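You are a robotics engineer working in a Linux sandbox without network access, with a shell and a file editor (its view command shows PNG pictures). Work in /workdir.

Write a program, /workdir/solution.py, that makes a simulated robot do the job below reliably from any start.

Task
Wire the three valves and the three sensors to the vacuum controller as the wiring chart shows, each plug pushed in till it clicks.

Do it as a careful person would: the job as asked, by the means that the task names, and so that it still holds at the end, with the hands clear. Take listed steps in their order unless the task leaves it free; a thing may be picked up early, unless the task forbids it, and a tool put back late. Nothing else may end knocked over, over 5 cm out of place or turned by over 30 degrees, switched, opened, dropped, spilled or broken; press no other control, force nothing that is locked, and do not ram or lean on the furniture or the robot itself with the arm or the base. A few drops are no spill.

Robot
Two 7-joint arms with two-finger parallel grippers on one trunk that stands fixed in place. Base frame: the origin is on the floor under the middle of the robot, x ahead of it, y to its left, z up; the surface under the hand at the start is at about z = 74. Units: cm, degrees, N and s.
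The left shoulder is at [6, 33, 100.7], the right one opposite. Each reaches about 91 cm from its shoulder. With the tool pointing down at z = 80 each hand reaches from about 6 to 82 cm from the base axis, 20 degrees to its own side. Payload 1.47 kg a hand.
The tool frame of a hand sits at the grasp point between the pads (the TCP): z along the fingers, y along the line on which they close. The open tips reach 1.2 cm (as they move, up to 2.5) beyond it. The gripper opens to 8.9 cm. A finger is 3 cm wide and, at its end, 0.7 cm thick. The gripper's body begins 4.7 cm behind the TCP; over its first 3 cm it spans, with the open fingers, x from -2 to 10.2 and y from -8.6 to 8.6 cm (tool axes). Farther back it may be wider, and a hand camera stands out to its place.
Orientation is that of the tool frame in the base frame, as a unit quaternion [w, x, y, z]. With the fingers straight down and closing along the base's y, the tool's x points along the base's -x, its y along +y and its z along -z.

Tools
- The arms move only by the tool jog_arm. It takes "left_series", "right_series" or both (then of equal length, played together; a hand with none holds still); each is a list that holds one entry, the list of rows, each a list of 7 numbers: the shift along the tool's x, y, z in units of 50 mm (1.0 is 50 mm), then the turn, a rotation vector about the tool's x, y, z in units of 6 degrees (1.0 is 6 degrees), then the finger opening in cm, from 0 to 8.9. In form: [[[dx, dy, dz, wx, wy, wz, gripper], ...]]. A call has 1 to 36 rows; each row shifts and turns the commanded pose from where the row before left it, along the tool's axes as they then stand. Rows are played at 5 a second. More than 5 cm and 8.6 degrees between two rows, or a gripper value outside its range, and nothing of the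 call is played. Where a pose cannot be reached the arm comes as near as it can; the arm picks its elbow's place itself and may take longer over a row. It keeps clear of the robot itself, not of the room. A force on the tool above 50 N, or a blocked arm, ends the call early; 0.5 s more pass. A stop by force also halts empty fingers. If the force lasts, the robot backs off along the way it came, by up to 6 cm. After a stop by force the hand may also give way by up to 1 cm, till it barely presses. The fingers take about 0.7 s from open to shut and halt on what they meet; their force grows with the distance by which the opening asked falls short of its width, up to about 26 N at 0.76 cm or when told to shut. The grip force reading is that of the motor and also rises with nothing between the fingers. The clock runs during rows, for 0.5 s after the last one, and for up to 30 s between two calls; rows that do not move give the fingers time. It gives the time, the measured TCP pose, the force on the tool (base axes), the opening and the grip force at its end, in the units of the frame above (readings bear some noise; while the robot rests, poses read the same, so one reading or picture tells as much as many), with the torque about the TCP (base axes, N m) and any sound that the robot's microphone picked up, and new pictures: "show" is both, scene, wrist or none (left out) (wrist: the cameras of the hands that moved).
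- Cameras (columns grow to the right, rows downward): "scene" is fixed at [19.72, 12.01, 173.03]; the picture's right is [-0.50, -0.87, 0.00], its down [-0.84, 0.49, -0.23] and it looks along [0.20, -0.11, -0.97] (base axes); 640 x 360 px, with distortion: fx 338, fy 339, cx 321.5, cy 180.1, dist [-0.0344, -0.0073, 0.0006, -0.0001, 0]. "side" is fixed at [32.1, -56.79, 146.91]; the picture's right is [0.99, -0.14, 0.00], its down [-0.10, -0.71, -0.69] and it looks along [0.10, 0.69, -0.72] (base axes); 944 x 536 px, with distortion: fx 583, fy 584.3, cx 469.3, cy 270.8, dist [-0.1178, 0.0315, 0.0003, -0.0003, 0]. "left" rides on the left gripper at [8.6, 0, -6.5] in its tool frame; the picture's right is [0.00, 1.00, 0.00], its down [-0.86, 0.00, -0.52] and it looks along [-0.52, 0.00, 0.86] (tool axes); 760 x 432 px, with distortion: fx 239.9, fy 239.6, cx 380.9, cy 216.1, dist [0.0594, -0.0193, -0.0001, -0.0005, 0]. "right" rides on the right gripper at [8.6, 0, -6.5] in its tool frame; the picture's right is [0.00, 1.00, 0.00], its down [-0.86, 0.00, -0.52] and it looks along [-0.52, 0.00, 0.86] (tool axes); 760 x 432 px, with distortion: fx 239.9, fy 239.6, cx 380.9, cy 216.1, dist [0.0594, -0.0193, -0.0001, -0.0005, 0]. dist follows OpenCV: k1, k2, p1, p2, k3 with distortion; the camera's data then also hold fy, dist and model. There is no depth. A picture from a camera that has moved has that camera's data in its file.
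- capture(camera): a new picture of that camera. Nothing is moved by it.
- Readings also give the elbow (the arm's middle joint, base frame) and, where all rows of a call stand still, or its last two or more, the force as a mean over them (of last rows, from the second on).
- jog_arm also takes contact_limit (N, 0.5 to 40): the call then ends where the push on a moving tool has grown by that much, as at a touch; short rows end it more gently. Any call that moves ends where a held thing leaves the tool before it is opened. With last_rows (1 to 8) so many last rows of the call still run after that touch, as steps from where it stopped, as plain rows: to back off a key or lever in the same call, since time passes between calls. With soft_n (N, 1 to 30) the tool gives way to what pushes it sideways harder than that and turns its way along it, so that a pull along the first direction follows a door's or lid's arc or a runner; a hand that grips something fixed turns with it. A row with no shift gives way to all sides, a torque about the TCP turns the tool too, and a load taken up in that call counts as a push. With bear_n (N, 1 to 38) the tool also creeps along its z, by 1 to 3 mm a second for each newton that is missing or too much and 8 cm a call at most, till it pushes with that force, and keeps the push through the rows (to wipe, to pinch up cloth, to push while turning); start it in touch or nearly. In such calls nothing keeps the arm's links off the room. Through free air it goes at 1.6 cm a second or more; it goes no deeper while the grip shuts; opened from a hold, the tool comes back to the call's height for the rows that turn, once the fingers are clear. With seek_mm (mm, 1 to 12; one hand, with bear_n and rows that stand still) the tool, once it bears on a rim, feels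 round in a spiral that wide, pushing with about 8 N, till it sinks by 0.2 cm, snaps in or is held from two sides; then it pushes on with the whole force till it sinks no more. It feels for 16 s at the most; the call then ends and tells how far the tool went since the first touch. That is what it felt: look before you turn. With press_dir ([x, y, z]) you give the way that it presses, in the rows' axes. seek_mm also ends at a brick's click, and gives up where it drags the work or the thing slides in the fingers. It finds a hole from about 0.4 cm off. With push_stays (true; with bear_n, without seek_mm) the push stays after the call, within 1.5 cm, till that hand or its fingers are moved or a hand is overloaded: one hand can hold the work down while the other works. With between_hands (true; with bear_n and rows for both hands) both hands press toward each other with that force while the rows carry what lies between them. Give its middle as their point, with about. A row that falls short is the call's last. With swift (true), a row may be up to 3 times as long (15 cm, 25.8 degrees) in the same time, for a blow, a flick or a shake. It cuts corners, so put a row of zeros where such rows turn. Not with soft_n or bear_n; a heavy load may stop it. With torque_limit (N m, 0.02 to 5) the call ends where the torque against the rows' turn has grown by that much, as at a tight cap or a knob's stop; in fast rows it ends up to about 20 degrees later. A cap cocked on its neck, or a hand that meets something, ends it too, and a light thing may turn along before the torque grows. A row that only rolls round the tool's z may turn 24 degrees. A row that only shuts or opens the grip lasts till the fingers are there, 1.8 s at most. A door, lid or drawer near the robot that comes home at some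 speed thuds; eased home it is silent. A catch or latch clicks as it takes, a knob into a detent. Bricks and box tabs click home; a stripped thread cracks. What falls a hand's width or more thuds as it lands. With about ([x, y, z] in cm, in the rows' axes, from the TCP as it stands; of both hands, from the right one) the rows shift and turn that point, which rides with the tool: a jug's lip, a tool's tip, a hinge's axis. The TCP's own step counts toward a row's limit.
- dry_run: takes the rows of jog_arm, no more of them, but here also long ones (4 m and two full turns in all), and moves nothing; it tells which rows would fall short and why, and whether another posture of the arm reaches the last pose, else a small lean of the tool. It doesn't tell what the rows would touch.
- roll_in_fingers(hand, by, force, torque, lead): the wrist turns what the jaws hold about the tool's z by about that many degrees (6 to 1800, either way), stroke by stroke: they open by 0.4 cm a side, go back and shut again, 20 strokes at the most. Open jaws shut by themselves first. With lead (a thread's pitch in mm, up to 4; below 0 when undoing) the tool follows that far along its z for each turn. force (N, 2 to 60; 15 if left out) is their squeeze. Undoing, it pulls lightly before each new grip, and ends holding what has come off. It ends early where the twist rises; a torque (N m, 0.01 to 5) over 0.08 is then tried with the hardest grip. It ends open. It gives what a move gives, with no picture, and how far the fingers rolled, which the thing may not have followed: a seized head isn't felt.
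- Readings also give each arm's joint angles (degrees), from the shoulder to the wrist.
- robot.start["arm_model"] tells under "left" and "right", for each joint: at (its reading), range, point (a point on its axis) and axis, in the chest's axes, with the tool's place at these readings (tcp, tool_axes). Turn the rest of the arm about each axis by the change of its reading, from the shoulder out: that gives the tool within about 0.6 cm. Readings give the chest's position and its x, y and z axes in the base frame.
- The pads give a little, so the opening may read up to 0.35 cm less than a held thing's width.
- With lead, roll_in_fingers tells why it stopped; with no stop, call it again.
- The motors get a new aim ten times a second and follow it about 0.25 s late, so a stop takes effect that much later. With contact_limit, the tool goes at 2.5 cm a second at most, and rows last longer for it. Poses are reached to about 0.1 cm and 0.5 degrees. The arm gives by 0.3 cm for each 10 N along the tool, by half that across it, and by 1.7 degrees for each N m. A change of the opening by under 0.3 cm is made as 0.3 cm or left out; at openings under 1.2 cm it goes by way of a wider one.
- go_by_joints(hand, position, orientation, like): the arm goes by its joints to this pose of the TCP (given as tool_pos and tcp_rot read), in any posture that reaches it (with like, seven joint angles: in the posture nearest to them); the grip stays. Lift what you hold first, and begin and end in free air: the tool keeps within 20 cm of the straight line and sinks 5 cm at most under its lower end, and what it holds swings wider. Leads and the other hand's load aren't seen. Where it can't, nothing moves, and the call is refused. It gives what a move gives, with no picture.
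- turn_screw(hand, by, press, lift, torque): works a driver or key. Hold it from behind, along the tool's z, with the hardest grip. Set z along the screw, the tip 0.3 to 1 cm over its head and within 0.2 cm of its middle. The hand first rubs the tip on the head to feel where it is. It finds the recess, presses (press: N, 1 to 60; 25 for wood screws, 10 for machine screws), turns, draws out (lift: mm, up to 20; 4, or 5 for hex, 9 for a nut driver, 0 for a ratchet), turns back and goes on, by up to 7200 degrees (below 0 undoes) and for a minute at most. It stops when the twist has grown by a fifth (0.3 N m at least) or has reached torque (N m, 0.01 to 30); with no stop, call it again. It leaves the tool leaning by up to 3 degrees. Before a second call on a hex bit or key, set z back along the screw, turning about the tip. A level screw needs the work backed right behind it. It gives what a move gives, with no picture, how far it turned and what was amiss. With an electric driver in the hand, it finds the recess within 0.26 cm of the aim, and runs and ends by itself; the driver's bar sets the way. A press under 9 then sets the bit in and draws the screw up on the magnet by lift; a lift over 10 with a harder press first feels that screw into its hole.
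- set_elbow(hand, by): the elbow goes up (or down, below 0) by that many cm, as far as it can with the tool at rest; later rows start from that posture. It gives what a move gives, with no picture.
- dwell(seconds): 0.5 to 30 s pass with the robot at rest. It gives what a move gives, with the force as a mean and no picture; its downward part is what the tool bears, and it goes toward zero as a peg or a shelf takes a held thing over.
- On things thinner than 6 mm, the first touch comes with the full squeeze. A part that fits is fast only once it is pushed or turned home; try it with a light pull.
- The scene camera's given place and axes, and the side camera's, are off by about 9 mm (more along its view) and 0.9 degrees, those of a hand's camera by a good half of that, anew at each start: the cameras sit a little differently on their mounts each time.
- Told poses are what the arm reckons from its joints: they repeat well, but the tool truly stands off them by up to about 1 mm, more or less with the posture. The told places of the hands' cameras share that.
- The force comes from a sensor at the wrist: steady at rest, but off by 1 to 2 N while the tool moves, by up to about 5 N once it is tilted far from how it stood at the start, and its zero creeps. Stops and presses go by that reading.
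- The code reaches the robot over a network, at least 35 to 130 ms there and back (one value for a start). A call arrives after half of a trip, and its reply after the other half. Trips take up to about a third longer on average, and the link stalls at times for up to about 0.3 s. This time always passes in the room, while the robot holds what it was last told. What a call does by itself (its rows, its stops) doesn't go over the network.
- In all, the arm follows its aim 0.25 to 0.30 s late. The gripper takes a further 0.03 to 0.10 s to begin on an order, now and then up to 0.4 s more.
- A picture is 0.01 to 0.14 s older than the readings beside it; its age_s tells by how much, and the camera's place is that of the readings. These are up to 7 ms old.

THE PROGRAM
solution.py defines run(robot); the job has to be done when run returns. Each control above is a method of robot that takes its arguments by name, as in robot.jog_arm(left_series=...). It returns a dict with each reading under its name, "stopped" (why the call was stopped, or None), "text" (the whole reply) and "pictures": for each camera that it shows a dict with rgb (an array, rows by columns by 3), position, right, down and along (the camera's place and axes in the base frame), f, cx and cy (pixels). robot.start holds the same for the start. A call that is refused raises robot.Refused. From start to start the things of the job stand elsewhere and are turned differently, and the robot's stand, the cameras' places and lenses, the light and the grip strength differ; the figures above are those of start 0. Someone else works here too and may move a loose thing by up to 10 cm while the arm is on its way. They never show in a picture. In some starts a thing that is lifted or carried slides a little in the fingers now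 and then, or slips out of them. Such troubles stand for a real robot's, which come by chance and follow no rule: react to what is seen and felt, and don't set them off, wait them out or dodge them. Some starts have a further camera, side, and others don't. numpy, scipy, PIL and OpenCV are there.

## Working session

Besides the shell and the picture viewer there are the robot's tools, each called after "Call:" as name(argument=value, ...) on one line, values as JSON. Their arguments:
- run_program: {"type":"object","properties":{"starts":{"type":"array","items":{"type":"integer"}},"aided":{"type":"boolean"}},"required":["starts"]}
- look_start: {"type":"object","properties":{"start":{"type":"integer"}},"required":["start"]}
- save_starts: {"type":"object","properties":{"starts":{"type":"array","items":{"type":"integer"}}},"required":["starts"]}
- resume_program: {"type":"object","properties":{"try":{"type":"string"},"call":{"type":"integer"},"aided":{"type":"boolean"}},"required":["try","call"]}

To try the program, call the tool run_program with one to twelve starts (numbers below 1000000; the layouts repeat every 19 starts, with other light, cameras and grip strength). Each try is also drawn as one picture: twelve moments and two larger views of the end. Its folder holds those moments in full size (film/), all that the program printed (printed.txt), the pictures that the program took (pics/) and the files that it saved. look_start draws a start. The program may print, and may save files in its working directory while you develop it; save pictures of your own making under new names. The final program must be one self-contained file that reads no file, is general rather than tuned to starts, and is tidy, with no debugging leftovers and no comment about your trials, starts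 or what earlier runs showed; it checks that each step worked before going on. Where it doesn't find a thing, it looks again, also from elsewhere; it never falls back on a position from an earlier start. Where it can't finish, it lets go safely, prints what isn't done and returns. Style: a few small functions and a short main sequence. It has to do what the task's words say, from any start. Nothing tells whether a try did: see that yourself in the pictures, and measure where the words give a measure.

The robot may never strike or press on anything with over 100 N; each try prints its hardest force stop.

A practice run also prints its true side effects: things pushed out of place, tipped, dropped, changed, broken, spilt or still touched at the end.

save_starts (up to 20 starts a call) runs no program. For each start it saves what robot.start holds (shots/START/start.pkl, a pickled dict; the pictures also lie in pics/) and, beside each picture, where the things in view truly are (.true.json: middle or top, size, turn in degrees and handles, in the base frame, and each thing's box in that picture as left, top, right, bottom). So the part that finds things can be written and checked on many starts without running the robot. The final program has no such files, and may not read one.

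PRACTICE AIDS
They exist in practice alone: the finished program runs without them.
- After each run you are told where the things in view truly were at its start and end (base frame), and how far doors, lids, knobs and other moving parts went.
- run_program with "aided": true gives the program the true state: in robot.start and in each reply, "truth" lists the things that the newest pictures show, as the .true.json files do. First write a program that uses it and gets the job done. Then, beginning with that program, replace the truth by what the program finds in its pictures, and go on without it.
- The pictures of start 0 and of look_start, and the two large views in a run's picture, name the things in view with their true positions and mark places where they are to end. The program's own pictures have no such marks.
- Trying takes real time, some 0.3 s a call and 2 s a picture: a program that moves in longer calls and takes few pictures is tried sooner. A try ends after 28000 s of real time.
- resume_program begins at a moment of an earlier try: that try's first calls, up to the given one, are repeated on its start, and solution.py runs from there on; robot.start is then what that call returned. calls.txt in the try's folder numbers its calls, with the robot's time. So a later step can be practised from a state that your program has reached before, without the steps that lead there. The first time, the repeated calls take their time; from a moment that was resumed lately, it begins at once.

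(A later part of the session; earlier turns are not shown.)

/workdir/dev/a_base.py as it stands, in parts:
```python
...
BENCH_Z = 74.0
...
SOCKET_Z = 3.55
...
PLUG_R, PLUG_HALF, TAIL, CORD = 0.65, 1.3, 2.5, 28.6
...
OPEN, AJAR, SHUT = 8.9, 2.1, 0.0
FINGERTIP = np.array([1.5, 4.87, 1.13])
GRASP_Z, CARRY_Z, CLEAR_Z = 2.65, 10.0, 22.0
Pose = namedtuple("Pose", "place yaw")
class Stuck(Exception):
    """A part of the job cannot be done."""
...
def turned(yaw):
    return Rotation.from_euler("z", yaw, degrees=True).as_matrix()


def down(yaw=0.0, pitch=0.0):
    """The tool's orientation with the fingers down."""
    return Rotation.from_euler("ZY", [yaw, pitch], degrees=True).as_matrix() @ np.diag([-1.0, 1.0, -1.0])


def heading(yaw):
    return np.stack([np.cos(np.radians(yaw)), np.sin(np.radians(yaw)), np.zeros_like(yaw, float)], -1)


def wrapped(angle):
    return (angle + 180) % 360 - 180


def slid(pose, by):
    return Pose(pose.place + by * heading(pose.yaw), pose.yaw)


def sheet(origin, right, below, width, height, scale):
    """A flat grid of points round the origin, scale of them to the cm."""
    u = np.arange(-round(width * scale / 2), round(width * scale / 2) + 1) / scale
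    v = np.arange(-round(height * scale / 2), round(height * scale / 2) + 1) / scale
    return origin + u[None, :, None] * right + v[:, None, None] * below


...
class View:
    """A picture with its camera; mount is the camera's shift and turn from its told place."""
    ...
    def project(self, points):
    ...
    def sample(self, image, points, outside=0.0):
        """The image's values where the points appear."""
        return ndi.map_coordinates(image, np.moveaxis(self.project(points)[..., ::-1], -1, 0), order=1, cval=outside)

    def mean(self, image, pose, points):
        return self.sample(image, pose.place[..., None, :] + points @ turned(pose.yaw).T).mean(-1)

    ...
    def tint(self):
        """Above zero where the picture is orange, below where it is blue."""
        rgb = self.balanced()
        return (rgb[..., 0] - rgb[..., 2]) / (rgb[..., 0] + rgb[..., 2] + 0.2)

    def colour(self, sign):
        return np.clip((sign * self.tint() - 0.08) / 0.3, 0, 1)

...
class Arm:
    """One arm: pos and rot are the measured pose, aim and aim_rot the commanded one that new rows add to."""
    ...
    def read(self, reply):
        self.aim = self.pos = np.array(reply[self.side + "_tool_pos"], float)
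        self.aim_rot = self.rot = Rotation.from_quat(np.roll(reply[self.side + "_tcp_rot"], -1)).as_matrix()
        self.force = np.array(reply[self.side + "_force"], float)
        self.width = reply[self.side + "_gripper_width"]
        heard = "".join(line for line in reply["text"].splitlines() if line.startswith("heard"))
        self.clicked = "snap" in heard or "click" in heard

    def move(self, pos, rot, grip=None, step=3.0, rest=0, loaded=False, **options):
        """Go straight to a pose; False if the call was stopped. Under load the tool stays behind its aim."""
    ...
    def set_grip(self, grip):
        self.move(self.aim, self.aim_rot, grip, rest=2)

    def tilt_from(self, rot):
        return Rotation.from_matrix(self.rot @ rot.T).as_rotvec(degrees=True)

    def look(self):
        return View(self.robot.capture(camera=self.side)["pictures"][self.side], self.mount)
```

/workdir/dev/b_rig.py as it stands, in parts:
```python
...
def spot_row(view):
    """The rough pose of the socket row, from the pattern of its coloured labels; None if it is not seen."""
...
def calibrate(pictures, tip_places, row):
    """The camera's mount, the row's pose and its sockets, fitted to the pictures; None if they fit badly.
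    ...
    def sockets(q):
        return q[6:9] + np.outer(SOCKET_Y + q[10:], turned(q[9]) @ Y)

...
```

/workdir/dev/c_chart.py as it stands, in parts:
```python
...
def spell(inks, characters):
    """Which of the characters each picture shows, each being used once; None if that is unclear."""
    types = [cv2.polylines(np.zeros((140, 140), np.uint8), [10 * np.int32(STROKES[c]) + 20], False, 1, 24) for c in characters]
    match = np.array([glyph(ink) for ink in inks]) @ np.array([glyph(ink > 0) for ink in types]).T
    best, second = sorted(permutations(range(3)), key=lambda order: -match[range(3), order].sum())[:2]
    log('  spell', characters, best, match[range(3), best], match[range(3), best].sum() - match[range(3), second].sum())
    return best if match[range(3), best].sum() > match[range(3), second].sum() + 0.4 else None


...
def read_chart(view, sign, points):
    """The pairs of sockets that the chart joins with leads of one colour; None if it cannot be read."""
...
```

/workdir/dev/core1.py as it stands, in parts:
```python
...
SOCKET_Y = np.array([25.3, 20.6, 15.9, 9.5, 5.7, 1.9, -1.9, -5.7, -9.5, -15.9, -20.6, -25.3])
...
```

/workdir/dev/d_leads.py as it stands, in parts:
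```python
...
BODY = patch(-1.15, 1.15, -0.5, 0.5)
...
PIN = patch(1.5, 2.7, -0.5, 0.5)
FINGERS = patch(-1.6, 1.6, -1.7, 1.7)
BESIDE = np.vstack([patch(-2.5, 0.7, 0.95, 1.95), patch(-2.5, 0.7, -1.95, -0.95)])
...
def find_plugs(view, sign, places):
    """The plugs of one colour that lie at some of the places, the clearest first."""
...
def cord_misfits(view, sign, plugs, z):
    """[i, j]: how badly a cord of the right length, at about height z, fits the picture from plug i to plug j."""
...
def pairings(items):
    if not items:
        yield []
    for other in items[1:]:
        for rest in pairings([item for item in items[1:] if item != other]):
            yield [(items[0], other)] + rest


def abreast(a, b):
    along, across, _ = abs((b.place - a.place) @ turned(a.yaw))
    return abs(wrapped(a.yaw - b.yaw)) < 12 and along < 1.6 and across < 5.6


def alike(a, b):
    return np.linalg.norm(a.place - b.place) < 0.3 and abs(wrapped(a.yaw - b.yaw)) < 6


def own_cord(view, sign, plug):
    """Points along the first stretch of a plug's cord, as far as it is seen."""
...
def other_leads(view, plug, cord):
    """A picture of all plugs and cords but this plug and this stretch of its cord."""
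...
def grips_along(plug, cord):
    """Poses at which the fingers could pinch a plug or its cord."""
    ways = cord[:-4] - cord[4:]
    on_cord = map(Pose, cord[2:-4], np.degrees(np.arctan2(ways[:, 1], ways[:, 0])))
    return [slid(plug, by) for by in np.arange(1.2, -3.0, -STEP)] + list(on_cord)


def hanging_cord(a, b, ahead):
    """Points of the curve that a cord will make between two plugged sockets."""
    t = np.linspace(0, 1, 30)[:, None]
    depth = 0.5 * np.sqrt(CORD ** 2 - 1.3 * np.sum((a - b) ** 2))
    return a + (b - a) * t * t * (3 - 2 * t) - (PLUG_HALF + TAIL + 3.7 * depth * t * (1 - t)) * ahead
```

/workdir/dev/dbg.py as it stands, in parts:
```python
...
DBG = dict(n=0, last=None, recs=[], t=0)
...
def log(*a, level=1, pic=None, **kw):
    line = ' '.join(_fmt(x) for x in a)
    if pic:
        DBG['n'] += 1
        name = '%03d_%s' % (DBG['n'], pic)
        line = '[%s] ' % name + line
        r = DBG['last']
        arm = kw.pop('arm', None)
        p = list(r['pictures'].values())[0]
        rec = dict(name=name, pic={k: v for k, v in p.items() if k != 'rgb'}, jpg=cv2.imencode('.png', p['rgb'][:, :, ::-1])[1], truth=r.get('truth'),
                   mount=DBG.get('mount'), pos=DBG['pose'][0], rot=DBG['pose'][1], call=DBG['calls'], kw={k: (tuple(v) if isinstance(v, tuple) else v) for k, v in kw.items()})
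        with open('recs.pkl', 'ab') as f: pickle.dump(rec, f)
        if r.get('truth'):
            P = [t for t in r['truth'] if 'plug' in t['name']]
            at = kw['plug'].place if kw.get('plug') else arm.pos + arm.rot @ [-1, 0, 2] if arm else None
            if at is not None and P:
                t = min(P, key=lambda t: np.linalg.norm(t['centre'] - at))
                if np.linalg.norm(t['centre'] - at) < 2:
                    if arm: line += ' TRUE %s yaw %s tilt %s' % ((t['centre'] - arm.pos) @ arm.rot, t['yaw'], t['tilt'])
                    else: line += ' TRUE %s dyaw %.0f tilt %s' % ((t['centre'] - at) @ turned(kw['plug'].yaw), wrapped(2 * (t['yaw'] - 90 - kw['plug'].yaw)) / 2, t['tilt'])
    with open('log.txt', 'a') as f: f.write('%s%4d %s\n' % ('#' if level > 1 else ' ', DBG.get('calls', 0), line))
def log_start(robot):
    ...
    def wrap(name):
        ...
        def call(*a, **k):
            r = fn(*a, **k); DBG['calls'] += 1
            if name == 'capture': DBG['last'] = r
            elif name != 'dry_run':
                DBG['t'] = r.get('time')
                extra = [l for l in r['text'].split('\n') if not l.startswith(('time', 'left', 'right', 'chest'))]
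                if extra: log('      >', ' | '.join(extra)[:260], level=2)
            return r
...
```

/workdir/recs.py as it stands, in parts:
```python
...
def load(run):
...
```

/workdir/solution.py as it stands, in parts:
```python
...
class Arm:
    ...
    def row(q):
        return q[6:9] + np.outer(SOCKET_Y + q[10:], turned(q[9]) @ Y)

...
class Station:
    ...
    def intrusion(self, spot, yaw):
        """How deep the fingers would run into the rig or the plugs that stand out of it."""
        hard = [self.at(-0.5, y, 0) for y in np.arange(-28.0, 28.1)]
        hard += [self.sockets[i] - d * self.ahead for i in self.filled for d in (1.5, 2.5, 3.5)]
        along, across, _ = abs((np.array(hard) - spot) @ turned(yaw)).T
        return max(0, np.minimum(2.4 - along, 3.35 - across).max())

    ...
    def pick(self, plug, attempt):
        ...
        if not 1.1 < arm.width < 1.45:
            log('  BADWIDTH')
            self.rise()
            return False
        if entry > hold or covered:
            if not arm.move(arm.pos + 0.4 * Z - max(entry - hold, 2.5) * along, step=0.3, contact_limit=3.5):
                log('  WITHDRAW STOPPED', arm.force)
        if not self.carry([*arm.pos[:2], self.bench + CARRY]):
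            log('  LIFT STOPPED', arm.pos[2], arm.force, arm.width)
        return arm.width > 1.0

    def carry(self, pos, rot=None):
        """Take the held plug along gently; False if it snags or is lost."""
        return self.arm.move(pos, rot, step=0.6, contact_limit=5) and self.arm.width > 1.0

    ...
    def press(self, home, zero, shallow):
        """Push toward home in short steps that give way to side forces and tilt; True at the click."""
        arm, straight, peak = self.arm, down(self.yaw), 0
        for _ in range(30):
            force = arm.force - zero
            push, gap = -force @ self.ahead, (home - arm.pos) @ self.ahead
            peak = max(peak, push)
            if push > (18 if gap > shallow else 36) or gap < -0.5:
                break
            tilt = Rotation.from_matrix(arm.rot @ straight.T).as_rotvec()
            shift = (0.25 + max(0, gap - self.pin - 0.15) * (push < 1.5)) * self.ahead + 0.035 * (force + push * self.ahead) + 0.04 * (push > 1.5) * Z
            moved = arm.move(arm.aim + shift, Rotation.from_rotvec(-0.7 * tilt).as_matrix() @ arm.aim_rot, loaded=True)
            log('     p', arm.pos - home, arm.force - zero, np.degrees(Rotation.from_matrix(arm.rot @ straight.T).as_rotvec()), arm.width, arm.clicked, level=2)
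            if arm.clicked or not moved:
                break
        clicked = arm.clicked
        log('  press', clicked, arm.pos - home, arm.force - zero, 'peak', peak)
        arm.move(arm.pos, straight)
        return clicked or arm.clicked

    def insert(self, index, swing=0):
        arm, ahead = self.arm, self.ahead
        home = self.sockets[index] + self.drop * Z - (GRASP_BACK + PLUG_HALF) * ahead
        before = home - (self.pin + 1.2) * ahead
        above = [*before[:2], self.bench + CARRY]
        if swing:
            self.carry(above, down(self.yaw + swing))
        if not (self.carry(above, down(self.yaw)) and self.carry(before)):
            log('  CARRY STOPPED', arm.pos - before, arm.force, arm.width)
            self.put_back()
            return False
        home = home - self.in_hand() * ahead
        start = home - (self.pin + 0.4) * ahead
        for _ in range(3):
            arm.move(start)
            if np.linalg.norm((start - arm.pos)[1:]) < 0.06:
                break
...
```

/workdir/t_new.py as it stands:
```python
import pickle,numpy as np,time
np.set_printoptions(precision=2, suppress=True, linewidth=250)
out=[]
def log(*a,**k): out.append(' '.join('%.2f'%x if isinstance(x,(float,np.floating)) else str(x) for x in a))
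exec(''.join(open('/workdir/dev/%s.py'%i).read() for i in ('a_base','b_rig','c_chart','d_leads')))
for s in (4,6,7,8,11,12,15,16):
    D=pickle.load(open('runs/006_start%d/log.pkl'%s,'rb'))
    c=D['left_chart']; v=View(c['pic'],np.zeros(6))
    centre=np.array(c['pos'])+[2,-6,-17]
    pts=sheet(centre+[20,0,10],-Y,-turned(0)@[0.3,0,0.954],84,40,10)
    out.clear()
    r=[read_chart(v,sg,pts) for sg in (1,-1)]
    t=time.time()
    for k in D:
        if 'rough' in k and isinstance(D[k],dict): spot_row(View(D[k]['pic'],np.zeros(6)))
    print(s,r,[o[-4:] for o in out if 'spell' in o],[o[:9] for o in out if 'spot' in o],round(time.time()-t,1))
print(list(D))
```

```bash
cd /workdir && sed -i 's/second\].sum() + 0.4 else/second].sum() + 0.25 else/' dev/c_chart.py && cat > dev/e_station.py <<'E'


# ---------------------------------------------------------------- one hand's work

SEARCH_POSES = (33, 10, 100), (27, 4, 104), (40, 0, 104), (33, 18, 106)
SOCKET_POSES = (-9, 5, 12.5, -25), (-9, 17, 12.5, 0), (-4.2, 20.6, 6.5, 0), (-4.2, 13, 6.5, 0), (-4.2, 5.7, 6.5, 0)
CHART_POSES = (-2, 5, 17), (1, 0, 19), (1, 10, 17), (-4, -4, 19), (3, 5, 15)
SURVEY_POSES = (-13, 13, 27), (-12, 5, 25), (-12, 21, 25), (-10, 13, 22), (-15, 17, 30), (-15, 8, 30)


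class Station:
    """One hand, the colour of its leads (sign: +1 orange, -1 blue) and the sockets as that hand measures them."""

    def __init__(self, robot, side, sign):
        self.arm, self.sign, self.name = Arm(robot, side), sign, "valve" if sign > 0 else "sensor"
        self.pin = 1.0 if sign > 0 else 1.4
        self.bench, self.links, self.clicked, self.filled = BENCH_Z, None, [], []
        self.chance = np.random.default_rng(0)

    def at(self, ahead, left, up):
        """A point given from the middle of the socket row, and its height over the bench."""
        return self.row.place + turned(self.row.yaw) @ [ahead, left, up - SOCKET_Z]

    def over(self, point, height):
        return np.array([point[0], point[1], self.bench + height])

    def level(self, turn=0.0, pitch=0.0):
        return down(self.row.yaw + turn, pitch)

    def rise(self):
        """Let go and lift the hand clear, giving way to any cord that catches on a finger."""
        arm = self.arm
        arm.set_grip(max(arm.grip, AJAR))
        zero, rot, floor = arm.force, arm.rot, arm.pos[2]
        for _ in range(8):
            if arm.pos[2] > self.bench + CLEAR_Z - 1 or arm.move(self.over(arm.pos, CLEAR_Z), rot, step=0.6, contact_limit=5):
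                return
            log('  RISE SNAG', arm.pos[2] - self.bench, arm.force - zero)
            way = arm.force - zero + self.chance.normal(size=3)
            eased = arm.pos + 2 * way / np.linalg.norm(way)
            arm.move([*eased[:2], max(eased[2], floor + 2)], rot, 2 * AJAR + 1 - arm.grip, step=0.5, contact_limit=4)
        raise Stuck("a cord has caught on the hand")

    def park(self):
        self.rise()
        self.arm.move([30, 42 * self.sign, 102], down(), OPEN)

    def find_sockets(self):
        """Find the socket row, and with it how the hand's camera sits on its mount."""
        arm = self.arm
        for attempt, (x, y, z) in enumerate(SEARCH_POSES):
            arm.move([x, y * self.sign, z], down(0, -25), OPEN)
            self.row, pictures = spot_row(arm.look()), []
            if not self.row:
                continue
            for ahead, left, up, pitch in SOCKET_POSES:
                arm.move(self.at(ahead - 0.5 * attempt, left * self.sign, up + 0.5 * attempt), self.level(0, pitch))
                pictures.append(arm.look().picture)
            fit = calibrate(pictures, [arm.pos + arm.rot @ (FINGERTIP * [1, side, 1]) for side in (-1, 1)], self.row)
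            arm.move(self.over(arm.pos, CLEAR_Z), self.level())
            if fit:
                arm.mount, self.row, self.sockets = fit
                self.bench, self.ahead = self.row.place[2] - SOCKET_Z, heading(self.row.yaw)
                return
        raise Stuck("the sockets were not found")

    def find_links(self):
        """Read the chart that leans behind the controller."""
        points = sheet(self.at(20, 0, 13.5), -turned(self.row.yaw) @ Y, -0.3 * self.ahead - 0.954 * Z, 84, 40, 10)
        for ahead, left, up in CHART_POSES:
            self.arm.move(self.at(ahead, left * self.sign, up + SOCKET_Z), self.level(0, -50), OPEN)
            self.links = read_chart(self.arm.look(), self.sign, points)
            log('chart', self.links, pic='chart')
            if self.links:
                return
        raise Stuck("the chart could not be read")

    def seated(self, index):
        """The pose of a plug that is home in this socket."""
        return Pose(self.sockets[index] - PLUG_HALF * self.ahead, self.row.yaw)

    def loose_plugs(self, view, middle, width, depth, scale):
        places = sheet(self.over(middle, PLUG_R), -Y, -X, width, depth, scale)
        return find_plugs(view, self.sign, places[(places - self.row.place) @ self.ahead < -1.8])

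    def survey(self, attempt):
        """Look over the bench and check that the plugs that have clicked are still in."""
        ahead, left, up = SURVEY_POSES[attempt % len(SURVEY_POSES)]
        self.arm.move(self.at(ahead, left * self.sign, up), self.level(), AJAR)
        view = self.arm.look()
        self.filled = [i for i in self.clicked if view.mean(view.colour(self.sign), self.seated(i), BODY) > 0.6]
        log('survey', attempt, self.filled, np.array([view.mean(view.colour(self.sign), self.seated(i), BODY) for i in self.clicked]), 'WARN' * (self.filled != self.clicked), pic='survey')
        return view

    def leads(self, view, anchors, before):
        """The two ends of each unfinished lead in view. A plugged end comes first; before are the plugs of an earlier look."""
        loose = 6 - len(self.filled)
        plugs = self.loose_plugs(view, self.at(-16, 15 * self.sign, 0), 68, 32, 4)[:loose]
        ends = [self.seated(i) for i in anchors] + plugs
        log('  plugs', len(plugs), loose, [(p.place[:2] - self.row.place[:2], int(p.yaw)) for p in plugs], 'WARN' * (len(plugs) < loose))
        if len(ends) < 2:
            return []
        misfits = cord_misfits(view, self.sign, ends, self.bench + 0.3) - 3 * np.array([[abreast(a, b) for b in ends] for a in ends])
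        misfits[:len(anchors)] += [4 * any(alike(end, plug) for plug in before) for end in ends]
        misfits = np.pad(misfits, (0, loose - len(plugs)), constant_values=12)
        pairs = min(pairings(list(range(len(misfits)))), key=lambda pairs: sum(misfits[pair] for pair in pairs))
        log('  pairs', pairs, np.array([misfits[p] for p in pairs]), 'margin', min([sum(misfits[p] for p in q) for q in pairings(list(range(len(misfits)))) if q[0] != pairs[0]] + [99]) - sum(misfits[p] for p in pairs))
        return [(ends[a], ends[b]) for a, b in pairs if b < len(ends)]

    def choose(self, view, leads, links):
        """The plug to begin a lead with, its socket, and how far to swing it on the way so that its partner trails clear."""
        coloured = np.clip((abs(view.tint()) - 0.12) / 0.2, 0, 1)

        def cost(steps):
            total = 10 * min(view.mean(coloured, plug, BESIDE) for plug in steps[0][0])
            for k, (lead, link) in enumerate(steps):
                inward = min(plug.place[1] * self.sign for plug in lead) - min(self.sockets[list(link), 1] * self.sign)
                total += (max(inward, -3 * inward) / 10) ** 2
                cord = hanging_cord(*self.sockets[list(link)], self.ahead)
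                for plug in (plug for later, _ in steps[k + 1:] for plug in later):
                    total += 2 * np.exp(-((cord - slid(plug, -0.9).place)[:, :2] ** 2).sum(1).min() / 2.5 ** 2)
            return total

        lead, link = min((list(zip(a, b)) for a in permutations(leads) for b in permutations(links)), key=cost)[0]
        lead = sorted(lead, key=lambda plug: -slid(plug, -8).place[1])
        k = min((0, 1), key=lambda k: lead[k].place[1] * self.sign + 40 * view.mean(coloured, lead[k], BESIDE))
        side, way = np.sign(lead[1 - k].place[1] - lead[k].place[1]), self.seated(link[k]).place - lead[k].place
        swing = 0 if np.linalg.norm(way) > 12 and -way[1] * self.sign > 4 else (70 if side == self.sign else 30) * side
        log('PLAN', k, link, way, swing)
        return lead[k], link[k], swing

    def intrusion(self, grip):
        """How deep the fingers would run into the rig or the plugs that stand out of it."""
        plugged = self.filled + [5] * (self.sign < 0)
        hard = [self.at(-0.5, y, 0) for y in range(-28, 29)] + [self.sockets[i] - d * self.ahead for i in plugged for d in (1.5, 2.5, 3.5)]
        along, across, _ = abs((np.array(hard) - grip.place) @ turned(grip.yaw)).T
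        return max(0, np.minimum(2.4 - along, 3.35 - across).max())

    def pinch(self, grip, rot, height):
        """Come down with shut fingers, spread them close over the plug or cord, and close them on it."""
        arm = self.arm
        arm.move(self.over(grip.place, 16), rot, SHUT)
        if arm.move(self.over(grip.place, height + 1.7), rot, step=0.5, contact_limit=4):
            arm.set_grip(AJAR)
            arm.move(self.over(grip.place, height), rot, step=0.2, contact_limit=4)
        log('  pinch', arm.pos - self.over(grip.place, height), 'TOUCH' * bool(arm.pos[2] > self.bench + height + 0.15))
        if arm.pos[2] > self.bench + height + 0.5:
            return False
        arm.set_grip(SHUT)
        log('  width', arm.width, arm.force)
        return arm.width > 0.15

    def pick(self, plug, anchor, failures, must_shift):
        """Lift a plug by its body if it lies clear; if not, shift it to a clear place. True if it is in the hand."""
        arm = self.arm
        arm.move(self.over(plug.place + 7 * self.ahead, CLEAR_Z), self.level(0, 12), AJAR)
        view = arm.look()
        near = self.loose_plugs(view, plug.place, 4, 4, 6)
        if not near:
            log('hover NOTHING', pic='hover')
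            return False
        plug = min(near, key=lambda other: np.linalg.norm(other.place - plug.place))
        cord = own_cord(view, self.sign, plug)
        others = other_leads(view, plug, cord)
        holds = [slid(plug, -back) for back in (0.9, 0.5, 1.3)]
        crowding = [view.mean(others, hold, FINGERS) + self.intrusion(hold) + 0.003 * (k > 0) for k, hold in enumerate(holds)]
        hold, clutter = holds[np.argmin(crowding)], min(crowding) + view.mean(others, plug, PIN) / 5
        turn = wrapped(plug.yaw - self.row.yaw) * self.sign
        log('hover', plug.place[:2] - self.row.place[:2], round(plug.yaw), 'crowding', 100 * np.array(crowding), 'clutter', 100 * clutter, 'cord', len(cord), pic='hover', plug=plug, cord=cord)
        if not must_shift and clutter < 0.015 + 0.005 * failures and -90 < turn < 130:
            arm.move(self.over(hold.place, CLEAR_Z), down(plug.yaw))
            if np.linalg.norm(arm.tilt_from(down(plug.yaw))) < 12:
                return self.lift(hold, down(plug.yaw + arm.tilt_from(down(plug.yaw))[2]))
        self.shift(view, others, plug, grips_along(plug, cord), anchor, failures)
        return False

    def lift(self, hold, rot):
        arm = self.arm
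        if not (self.pinch(hold, rot, GRASP_Z) and 1.1 < arm.width < 1.45):
            log('  BADGRASP')
            self.must_shift = True
            self.rise()
            return False
        self.drop, self.source = arm.pos[2] - self.bench - PLUG_R, (arm.pos, rot)
        if self.carry(self.over(arm.pos, CARRY_Z), rot):
            return True
        log('  LIFT STOPPED', arm.pos[2] - self.bench, arm.force, arm.width)
        self.put_back()
        return False

    def shift(self, view, others, plug, grips, anchor, failures):
        """Pinch a plug or its cord where there is room for the fingers and slide it to a clear place."""
        arm, places = self.arm, sheet(plug.place, Y, X, 50, 50, 4)
        room = ndi.distance_transform_edt(view.sample(ndi.maximum_filter(others, 2), places, 1.0) < 0.5) / 4

        def room_at(points):
            return ndi.map_coordinates(room, np.moveaxis((points - places[0, 0])[..., :2] * 4, -1, 0), order=1)

        moves = sheet(np.zeros(3), X, Y, 24, 24, 1).reshape(-1, 3)
        ahead, left, _ = ((plug.place + moves - self.row.place) @ turned(self.row.yaw)).T
        length = np.linalg.norm(moves, axis=1)
        span = 0 if anchor is None else np.linalg.norm(slid(plug, -TAIL).place + moves - slid(anchor, -TAIL).place, axis=1)
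        beyond = [ahead + 8, -20 - ahead, abs(left) - 29, -left * self.sign, span - 21, 3 - length]
        goal = 0.02 * length + 0.5 * np.maximum(4 - room_at(slid(plug, -0.3).place + moves), 0) + sum(np.maximum(b, 0) for b in beyond)
        costs = [goal + 0.4 * np.maximum(2.2 - room_at(grip.place + np.linspace(0.2, 1, 12)[:, None, None] * moves).min(0), 0)
                 + 15 * view.mean(others, grip, FINGERS) + 3 * self.intrusion(grip) + 0.04 * np.linalg.norm(grip.place - slid(plug, -0.5).place)
                 + 0.1 * failures * self.chance.random() for grip in grips]
        g, m = np.unravel_index(np.argmin(costs), np.shape(costs))
        hand = (wrapped(grips[g].yaw - self.row.yaw) * self.sign + 35) % 180 - 35
        askew = wrapped(plug.yaw - self.row.yaw) * self.sign
        turn = 0 if -35 < askew < 110 else np.clip(-askew, max(-70, -35 - hand), min(70, 170 - hand))
        raised = 0.3 * (g < 10 and view.mean(others, grips[g], FINGERS) > 0.01)
        log('  SHIFT grip', g, 'of', len(grips), 'move', moves[m], 'cost', costs[g][m], goal[m], 'hand', hand, turn, 'clutter', 100 * view.mean(others, grips[g], FINGERS), self.intrusion(grips[g]))
        if self.pinch(grips[g], self.level(hand * self.sign), GRASP_Z + raised):
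            start = self.over(arm.pos, GRASP_Z + 0.6)
            arm.move(start, arm.rot, step=0.3, contact_limit=4)
            arm.move(start + moves[m], self.level((hand + turn) * self.sign), step=0.35, contact_limit=3.5)
            log('  shifted', arm.pos - start, arm.width, arm.force)
        self.must_shift = False
        self.rise()

    def carry(self, pos, rot):
        """Take the held plug along gently; False if it snags or is lost."""
        return self.arm.move(pos, rot, step=0.6, contact_limit=5) and self.arm.width > 1.0

    def put_back(self):
        arm, (pos, rot) = self.arm, self.source
        log('  PUTBACK', arm.width)
        if arm.width > 1.0:
            if np.linalg.norm((arm.pos - pos)[:2]) > 1:
                self.carry(self.over(arm.pos, CARRY_Z), arm.rot)
                self.carry(self.over(pos, CARRY_Z), rot)
            self.carry(self.over(arm.pos, GRASP_Z + 0.3), arm.rot)
        self.must_shift = True
        self.rise()

    def held_ahead(self):
        """How far the held plug's middle is ahead of the TCP; None if the plug is missing or hangs askew."""
        arm = self.arm
        view = arm.look()
        points = sheet(arm.pos + arm.rot @ [-1, 0, self.drop - 0.6], -arm.rot @ X, arm.rot @ Y, 8, 0.3, 50)
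        line = view.sample(view.colour(self.sign), points).mean(0) > 0.5
        labels, runs = ndi.label(line)
        run = np.nonzero(labels == np.bincount(labels[line]).argmax())[0] / 50 - 3 if runs else [0]
        log('inhand', run[0], run[-1], run[-1] - run[0], arm.width, pic='hand', drop=self.drop, arm=arm)
        return (run[0] + run[-1]) / 2 + 0.25 if 2.4 < run[-1] - run[0] < 3.8 else None

    def press(self, home, zero, shallow):
        """Push toward home in short steps that give way to side forces and tilt; True at the click.

        The full force is used only within shallow of home, where the pin has to be in its hole.
        """
        arm = self.arm
        for _ in range(30):
            force = arm.force - zero
            push, gap = -force @ self.ahead, (home - arm.pos) @ self.ahead
            if push > (18 if gap > shallow else 38) or gap < -0.5:
                break
            advance = 0.25 + max(0, gap - self.pin - 0.15) * (push < 1.5)
            shift = advance * self.ahead + 0.035 * (force + push * self.ahead) + 0.04 * (push > 1.5) * Z
            righted = Rotation.from_rotvec(-0.7 * arm.tilt_from(self.level()), degrees=True).as_matrix() @ arm.aim_rot
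            moved = arm.move(arm.aim + shift, righted, loaded=True)
            log('     p', arm.pos - home, arm.force - zero, arm.tilt_from(self.level()), arm.width, arm.clicked, level=2)
            if arm.clicked or not moved:
                break
        clicked = arm.clicked
        log('  press', clicked, arm.pos - home, arm.force - zero, 'peak', push)
        arm.move(arm.pos, self.level())
        return clicked or arm.clicked

    def feel_in(self, home, zero):
        """Feel for the hole round the place where the pin has met the rim, then press."""
        arm = self.arm
        arm.move(home - (self.pin + 0.4) * self.ahead, self.level())
        arm.move(arm.aim, arm.aim_rot, rest=8, bear_n=9, press_dir=[-1, 0, 0], seek_mm=5)
        log('  SEEK', arm.pos - home, arm.force, arm.tilt_from(self.level()), arm.clicked)
        return arm.clicked or self.press(home, zero, self.pin - 0.3)

    def shove(self, index, zero):
        """Push a plug that sits in its socket's mouth home from behind, with the fingers shut round its sleeve."""
        arm = self.arm
        home = self.sockets[index] + (self.drop - 0.3) * Z - (2 * PLUG_HALF + 1.5) * self.ahead
        arm.set_grip(AJAR)
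        arm.move(home - (self.pin + 0.2) * self.ahead, self.level(), step=0.5, contact_limit=5)
        arm.set_grip(SHUT)
        log('  SHOVE', arm.width, arm.force)
        return self.press(home, zero, self.pin + 1)

    def mate(self, index):
        """Line the held plug up with the socket before it and push it in; True at the click."""
        arm, reach = self.arm, self.held_ahead()
        if reach is None or not 0.3 < reach < 1.9:
            log('  BADHOLD')
            return False
        home = self.sockets[index] + self.drop * Z - (reach + PLUG_HALF) * self.ahead
        start = home - (self.pin + 0.4) * self.ahead
        for _ in range(3):
            arm.move(start, self.level())
            if np.linalg.norm((start - arm.pos)[1:]) < 0.06:
                break
        zero = arm.force
        if self.press(home, zero, self.pin - 0.3):
            return True
        if (home - arm.pos) @ self.ahead > self.pin - 0.3 and self.feel_in(home, zero):
            return True
        reach = self.held_ahead()
        entered = reach is not None and (self.sockets[index] - arm.pos) @ self.ahead - reach - PLUG_HALF < self.pin - 0.3
        return entered and self.shove(index, zero)

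    def insert(self, index, swing):
        """Carry the held plug to a socket and plug it in; if that fails, put it back."""
        before = self.sockets[index] + self.drop * Z - (2 * PLUG_HALF + self.pin + 0.8) * self.ahead
        above = self.over(before, CARRY_Z)
        if swing:
            self.carry(above, self.level(swing))
        arrived = self.carry(above, self.level()) and self.carry(before, self.level())
        log('  carried', self.arm.pos - before, self.arm.force, self.arm.width, 'CARRY STOPPED' * (not arrived))
        if arrived and self.mate(index):
            self.clicked = sorted({*self.clicked, index})
            self.rise()
            log('INSERT', index, True, 'time', DBG['t'])
            return True
        if arrived:
            self.carry(before, self.level())
        self.put_back()
        return False

    def wire(self):
        """Plug in end after end, looking anew each time, until all six sockets are filled."""
        failures, before, self.must_shift = 0, [], False
        for _ in range(50):
            view = self.survey(failures)
            if len(self.filled) == 6:
                return
            if failures > 11:
                break
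            begun = [(a, b) for link in self.links for a, b in permutations(link) if a in self.filled and b not in self.filled]
            leads, done = self.leads(view, [a for a, _ in begun], before), False
            if begun and leads and alike(leads[0][0], self.seated(begun[0][0])):
                anchor, plug = leads[0]
                log('SECOND', begun[0][0], (plug.place - anchor.place)[:2] * [1, self.sign], int(plug.yaw * self.sign))
                done = self.pick(plug, anchor, failures, self.must_shift) and self.insert(begun[0][1], 0)
            elif leads and not begun:
                before = [plug for lead in leads for plug in lead]
                plug, index, swing = self.choose(view, leads, [link for link in self.links if link[0] not in self.filled])
                done = self.pick(plug, None, failures, self.must_shift) and self.insert(index, swing)
            failures = 0 if done else failures + 1
        raise Stuck(f"{6 - len(self.filled)} of their 6 plugs are not in")

    def work(self):
        """Do what is left of this hand's part; False, with the reason printed, if it cannot be finished."""
        try:
            try:
                if not self.links:
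                    self.find_sockets()
                    self.find_links()
                self.wire()
            finally:
                self.park()
        except (Stuck, self.arm.robot.Refused) as trouble:
            log('FAIL', trouble)
            print(f"The {self.name}s are not wired: {trouble}")
            return False
        return True


def run(robot):
    log_start(robot)
    valves, sensors = Station(robot, "left", 1), Station(robot, "right", -1)
    valves.park()
    sensors.park()
    valves_wired = valves.work()
    sensors.work()
    if valves_wired:
        valves.work()
E
cat > build.sh <<'E'
cd /workdir
if [ "$1" = final ]; then
  cat dev/a_base.py dev/b_rig.py dev/c_chart.py dev/d_leads.py dev/e_station.py | grep -v -E '^\s*log(_start)?\(|#DBG' > solution.py
else
  cat dev/a_base.py dev/b_rig.py dev/c_chart.py dev/d_leads.py dev/e_station.py dev/dbg.py > solution.py
fi
E
python3 - <<'E'
import re
s=open('/workdir/dev/dbg.py').read()
s=s.replace("kw={k: (tuple(v) if isinstance(v, tuple) else v) for k, v in kw.items()})","kw={k: (tuple(v) if isinstance(v, tuple) else v) for k, v in kw.items()})")
s=s.replace("DBG['t'] = r.get('time')","DBG['t'] = r.get('time')\n                if r['stopped']: log('      stop:', str(r['stopped'])[:120], level=2)")
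open('/workdir/dev/dbg.py','w').write(s)
E
sh build.sh && python3 -c "import ast;ast.parse(open('solution.py').read())" && python3 -m pyflakes solution.py 2>&1 | head
sed -i "s/if 'rough' in k/if 'look' in k/" t_new.py; python3 t_new.py | cut -c75-
```

```text
python3.13: No module named pyflakes
'0.94', '0.88'] ['spot 0.85', 'spot 0.86'] 3.7
'0.88', '0.60'] ['spot 0.84', 'spot 0.82'] 3.7
'1.12', '0.77'] ['spot 0.83', 'spot 0.83'] 4.0
'0.80', '0.58'] ['spot 0.86', 'spot 0.85'] 3.7
 '1.06', '0.72'] ['spot 0.87', 'spot 0.85'] 4.1
 '0.93', '0.68'] ['spot 0.84', 'spot 0.76'] 4.2
 '0.95', '0.66'] ['spot 0.85', 'spot 0.89'] 4.0
 '1.02', '0.75'] ['spot 0.86', 'spot 0.86'] 4.2
left_far1', 'left_near0', 'left_near1', 'left_near2', 'left_chart', 'right_look', 'right_rough', 'right_surveyA', 'right_surveyB', 'right_far0', 'right_far1', 'right_near0', 'right_near1', 'right_near2', 'right_chart']
```

```bash
cd /workdir && cat > t_shift.py <<'E'
import pickle,numpy as np,time,sys
from recs import load
np.set_printoptions(precision=2, suppress=True, linewidth=250)
out=[]
def log(*a,**k): out.append(a)
exec(''.join(open('/workdir/dev/%s.py'%i).read() for i in ('a_base','b_rig','c_chart','d_leads','e_station')))
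def station(run,sign):
    L=[l for l in open('runs/%s/log.txt'%run) if ' cal ' in l][0 if sign>0 else 1]
    q=np.array([float(x) for x in L.split('[')[1].split(']')[0].split()])
    s=Station.__new__(Station); s.sign=sign; s.row=Pose(q[6:9],q[9]); s.bench=q[8]-SOCKET_Z; s.ahead=heading(q[9]); s.sockets=q[6:9]+np.outer(SOCKET_Y,turned(q[9])@Y)
    s.chance=np.random.default_rng(0); s.arm=None; s.rise=lambda:None; s.pinch=lambda *a:False
    return s
ims=[]
for run,num,sign in [('012_start8',16,1),('012_start8',18,1),('012_start8',1,1),('012_start11',22,-1),('012_start11',25,-1),('012_start11',27,-1),('012_start4',16,1),('012_start4',21,1),('012_start16',16,1),('012_start6',16,1)]:
    R=[r for r in load(run) if 'survey' in r['name']]
    r=min(R,key=lambda r:abs(int(r['name'][:3])-num))
    s=station(run,sign); view=View(r['pic'],r['mount'])
    s.filled=[i for i in range(12) if view.mean(view.colour(sign),s.seated(i),BODY)>.6]
    t=time.time()
    plugs=s.loose_plugs(view,s.at(-16,15*sign,0),68,32,4)
    im=cv2.resize(np.ascontiguousarray(r['pic']['rgb'][:,:,::-1]),None,fx=2,fy=2,interpolation=cv2.INTER_CUBIC)
    P=lambda p:np.int32(view.project(p)*2+.5)
    for plug in plugs:
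        cord=own_cord(view,sign,plug); others=other_leads(view,plug,cord)
        c=min(view.mean(others,slid(plug,-b),FINGERS)+s.intrusion(slid(plug,-b)) for b in (.9,.5,1.3))+view.mean(others,plug,PIN)/5
        cv2.polylines(im,[P(cord)],False,(0,255,0),1)
        cv2.putText(im,'%.1f'%(100*c),tuple(P(slid(plug,3.5).place)),0,.45,(0,0,0),1)
        if c>0.015:
            out.clear(); G=grips_along(plug,cord); s.shift(view,others,plug,G,None,0)
            a=[o for o in out if 'SHIFT' in o[0]][0]; print(run,r['name'],'%.1f'%(100*c),*[round(float(x),2) if isinstance(x,(float,np.floating)) else x for x in a])
            g=G[a[1]]; cv2.polylines(im,[P(g.place+np.array([[-1.5,-1.7,0],[1.5,-1.7,0],[1.5,1.7,0],[-1.5,1.7,0]])@turned(g.yaw).T)],True,(0,0,255),1)
            cv2.arrowedLine(im,tuple(P(plug.place)),tuple(P(plug.place+a[5])),(255,0,255),1)
    ims.append(im[40:540,460:1060])
while len(ims)%3: ims.append(ims[0]*0)
cv2.imwrite('v/z.png',np.vstack([np.hstack(ims[i:i+3]) for i in range(0,9,3)]))
E
python3 t_shift.py
```

```text
012_start8 016_survey 8.6   SHIFT grip 0 of 34 move [-1.  3.  0.] cost 0.16 0.06 hand 68.95 0 clutter 0.17 0
012_start8 018_survey 2.0   SHIFT grip 4 of 34 move [ 0. -3.  0.] cost 0.07 0.06 hand 64.35 0 clutter 0.02 0
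012_start8 001_survey 2.0   SHIFT grip 4 of 34 move [-3.  0.  0.] cost 0.07 0.06 hand -10.53 0 clutter 0.04 0
012_start8 001_survey 1.8   SHIFT grip 4 of 34 move [-3.  0.  0.] cost 0.07 0.06 hand 25.94 0 clutter 0.06 0
012_start8 001_survey 1.6   SHIFT grip 4 of 34 move [-2. -2.  0.] cost 0.61 0.6 hand 29.46 0 clutter 0.03 0
012_start11 023_survey 2.2   SHIFT grip 3 of 34 move [ 0. -3.  0.] cost 0.09 0.06 hand 68.4 0 clutter 0.1 0
012_start11 025_survey 14.6   SHIFT grip 0 of 34 move [-1.  3.  0.] cost 0.78 0.06 hand 133.82 36.18 clutter 4.31 0
012_start11 025_survey 14.7   SHIFT grip 25 of 34 move [ -5. -10.   0.] cost 0.76 0.22 hand 131.36 0 clutter 0.03 0
012_start11 027_survey 2.2   SHIFT grip 3 of 34 move [ 0. -3.  0.] cost 0.2 0.17 hand 65.67 0 clutter 0.02 0
012_start11 027_survey 16.7   SHIFT grip 0 of 34 move [-3.  4.  0.] cost 0.87 0.1 hand 133.44 36.56 clutter 4.67 0
012_start11 027_survey 17.8   SHIFT grip 26 of 34 move [-4.  6.  0.] cost 0.5 0.14 hand -20.59 0 clutter 0.0 0
012_start4 017_survey 16.1   SHIFT grip 26 of 34 move [-3.  2.  0.] cost 0.42 0.07 hand 55.37 0 clutter 0.0 0
012_start4 021_survey 15.0   SHIFT grip 24 of 34 move [0. 4. 0.] cost 1.19 0.08 hand 100.02 0 clutter 0.49 0
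012_start16 016_survey 6.0   SHIFT grip 1 of 34 move [0. 3. 0.] cost 0.11 0.06 hand 70.44 0 clutter 0.0 0
012_start6 016_survey 12.0   SHIFT grip 13 of 34 move [-7.  3.  0.] cost 0.57 0.15 hand 75.51 0 clutter 1.8 0
```

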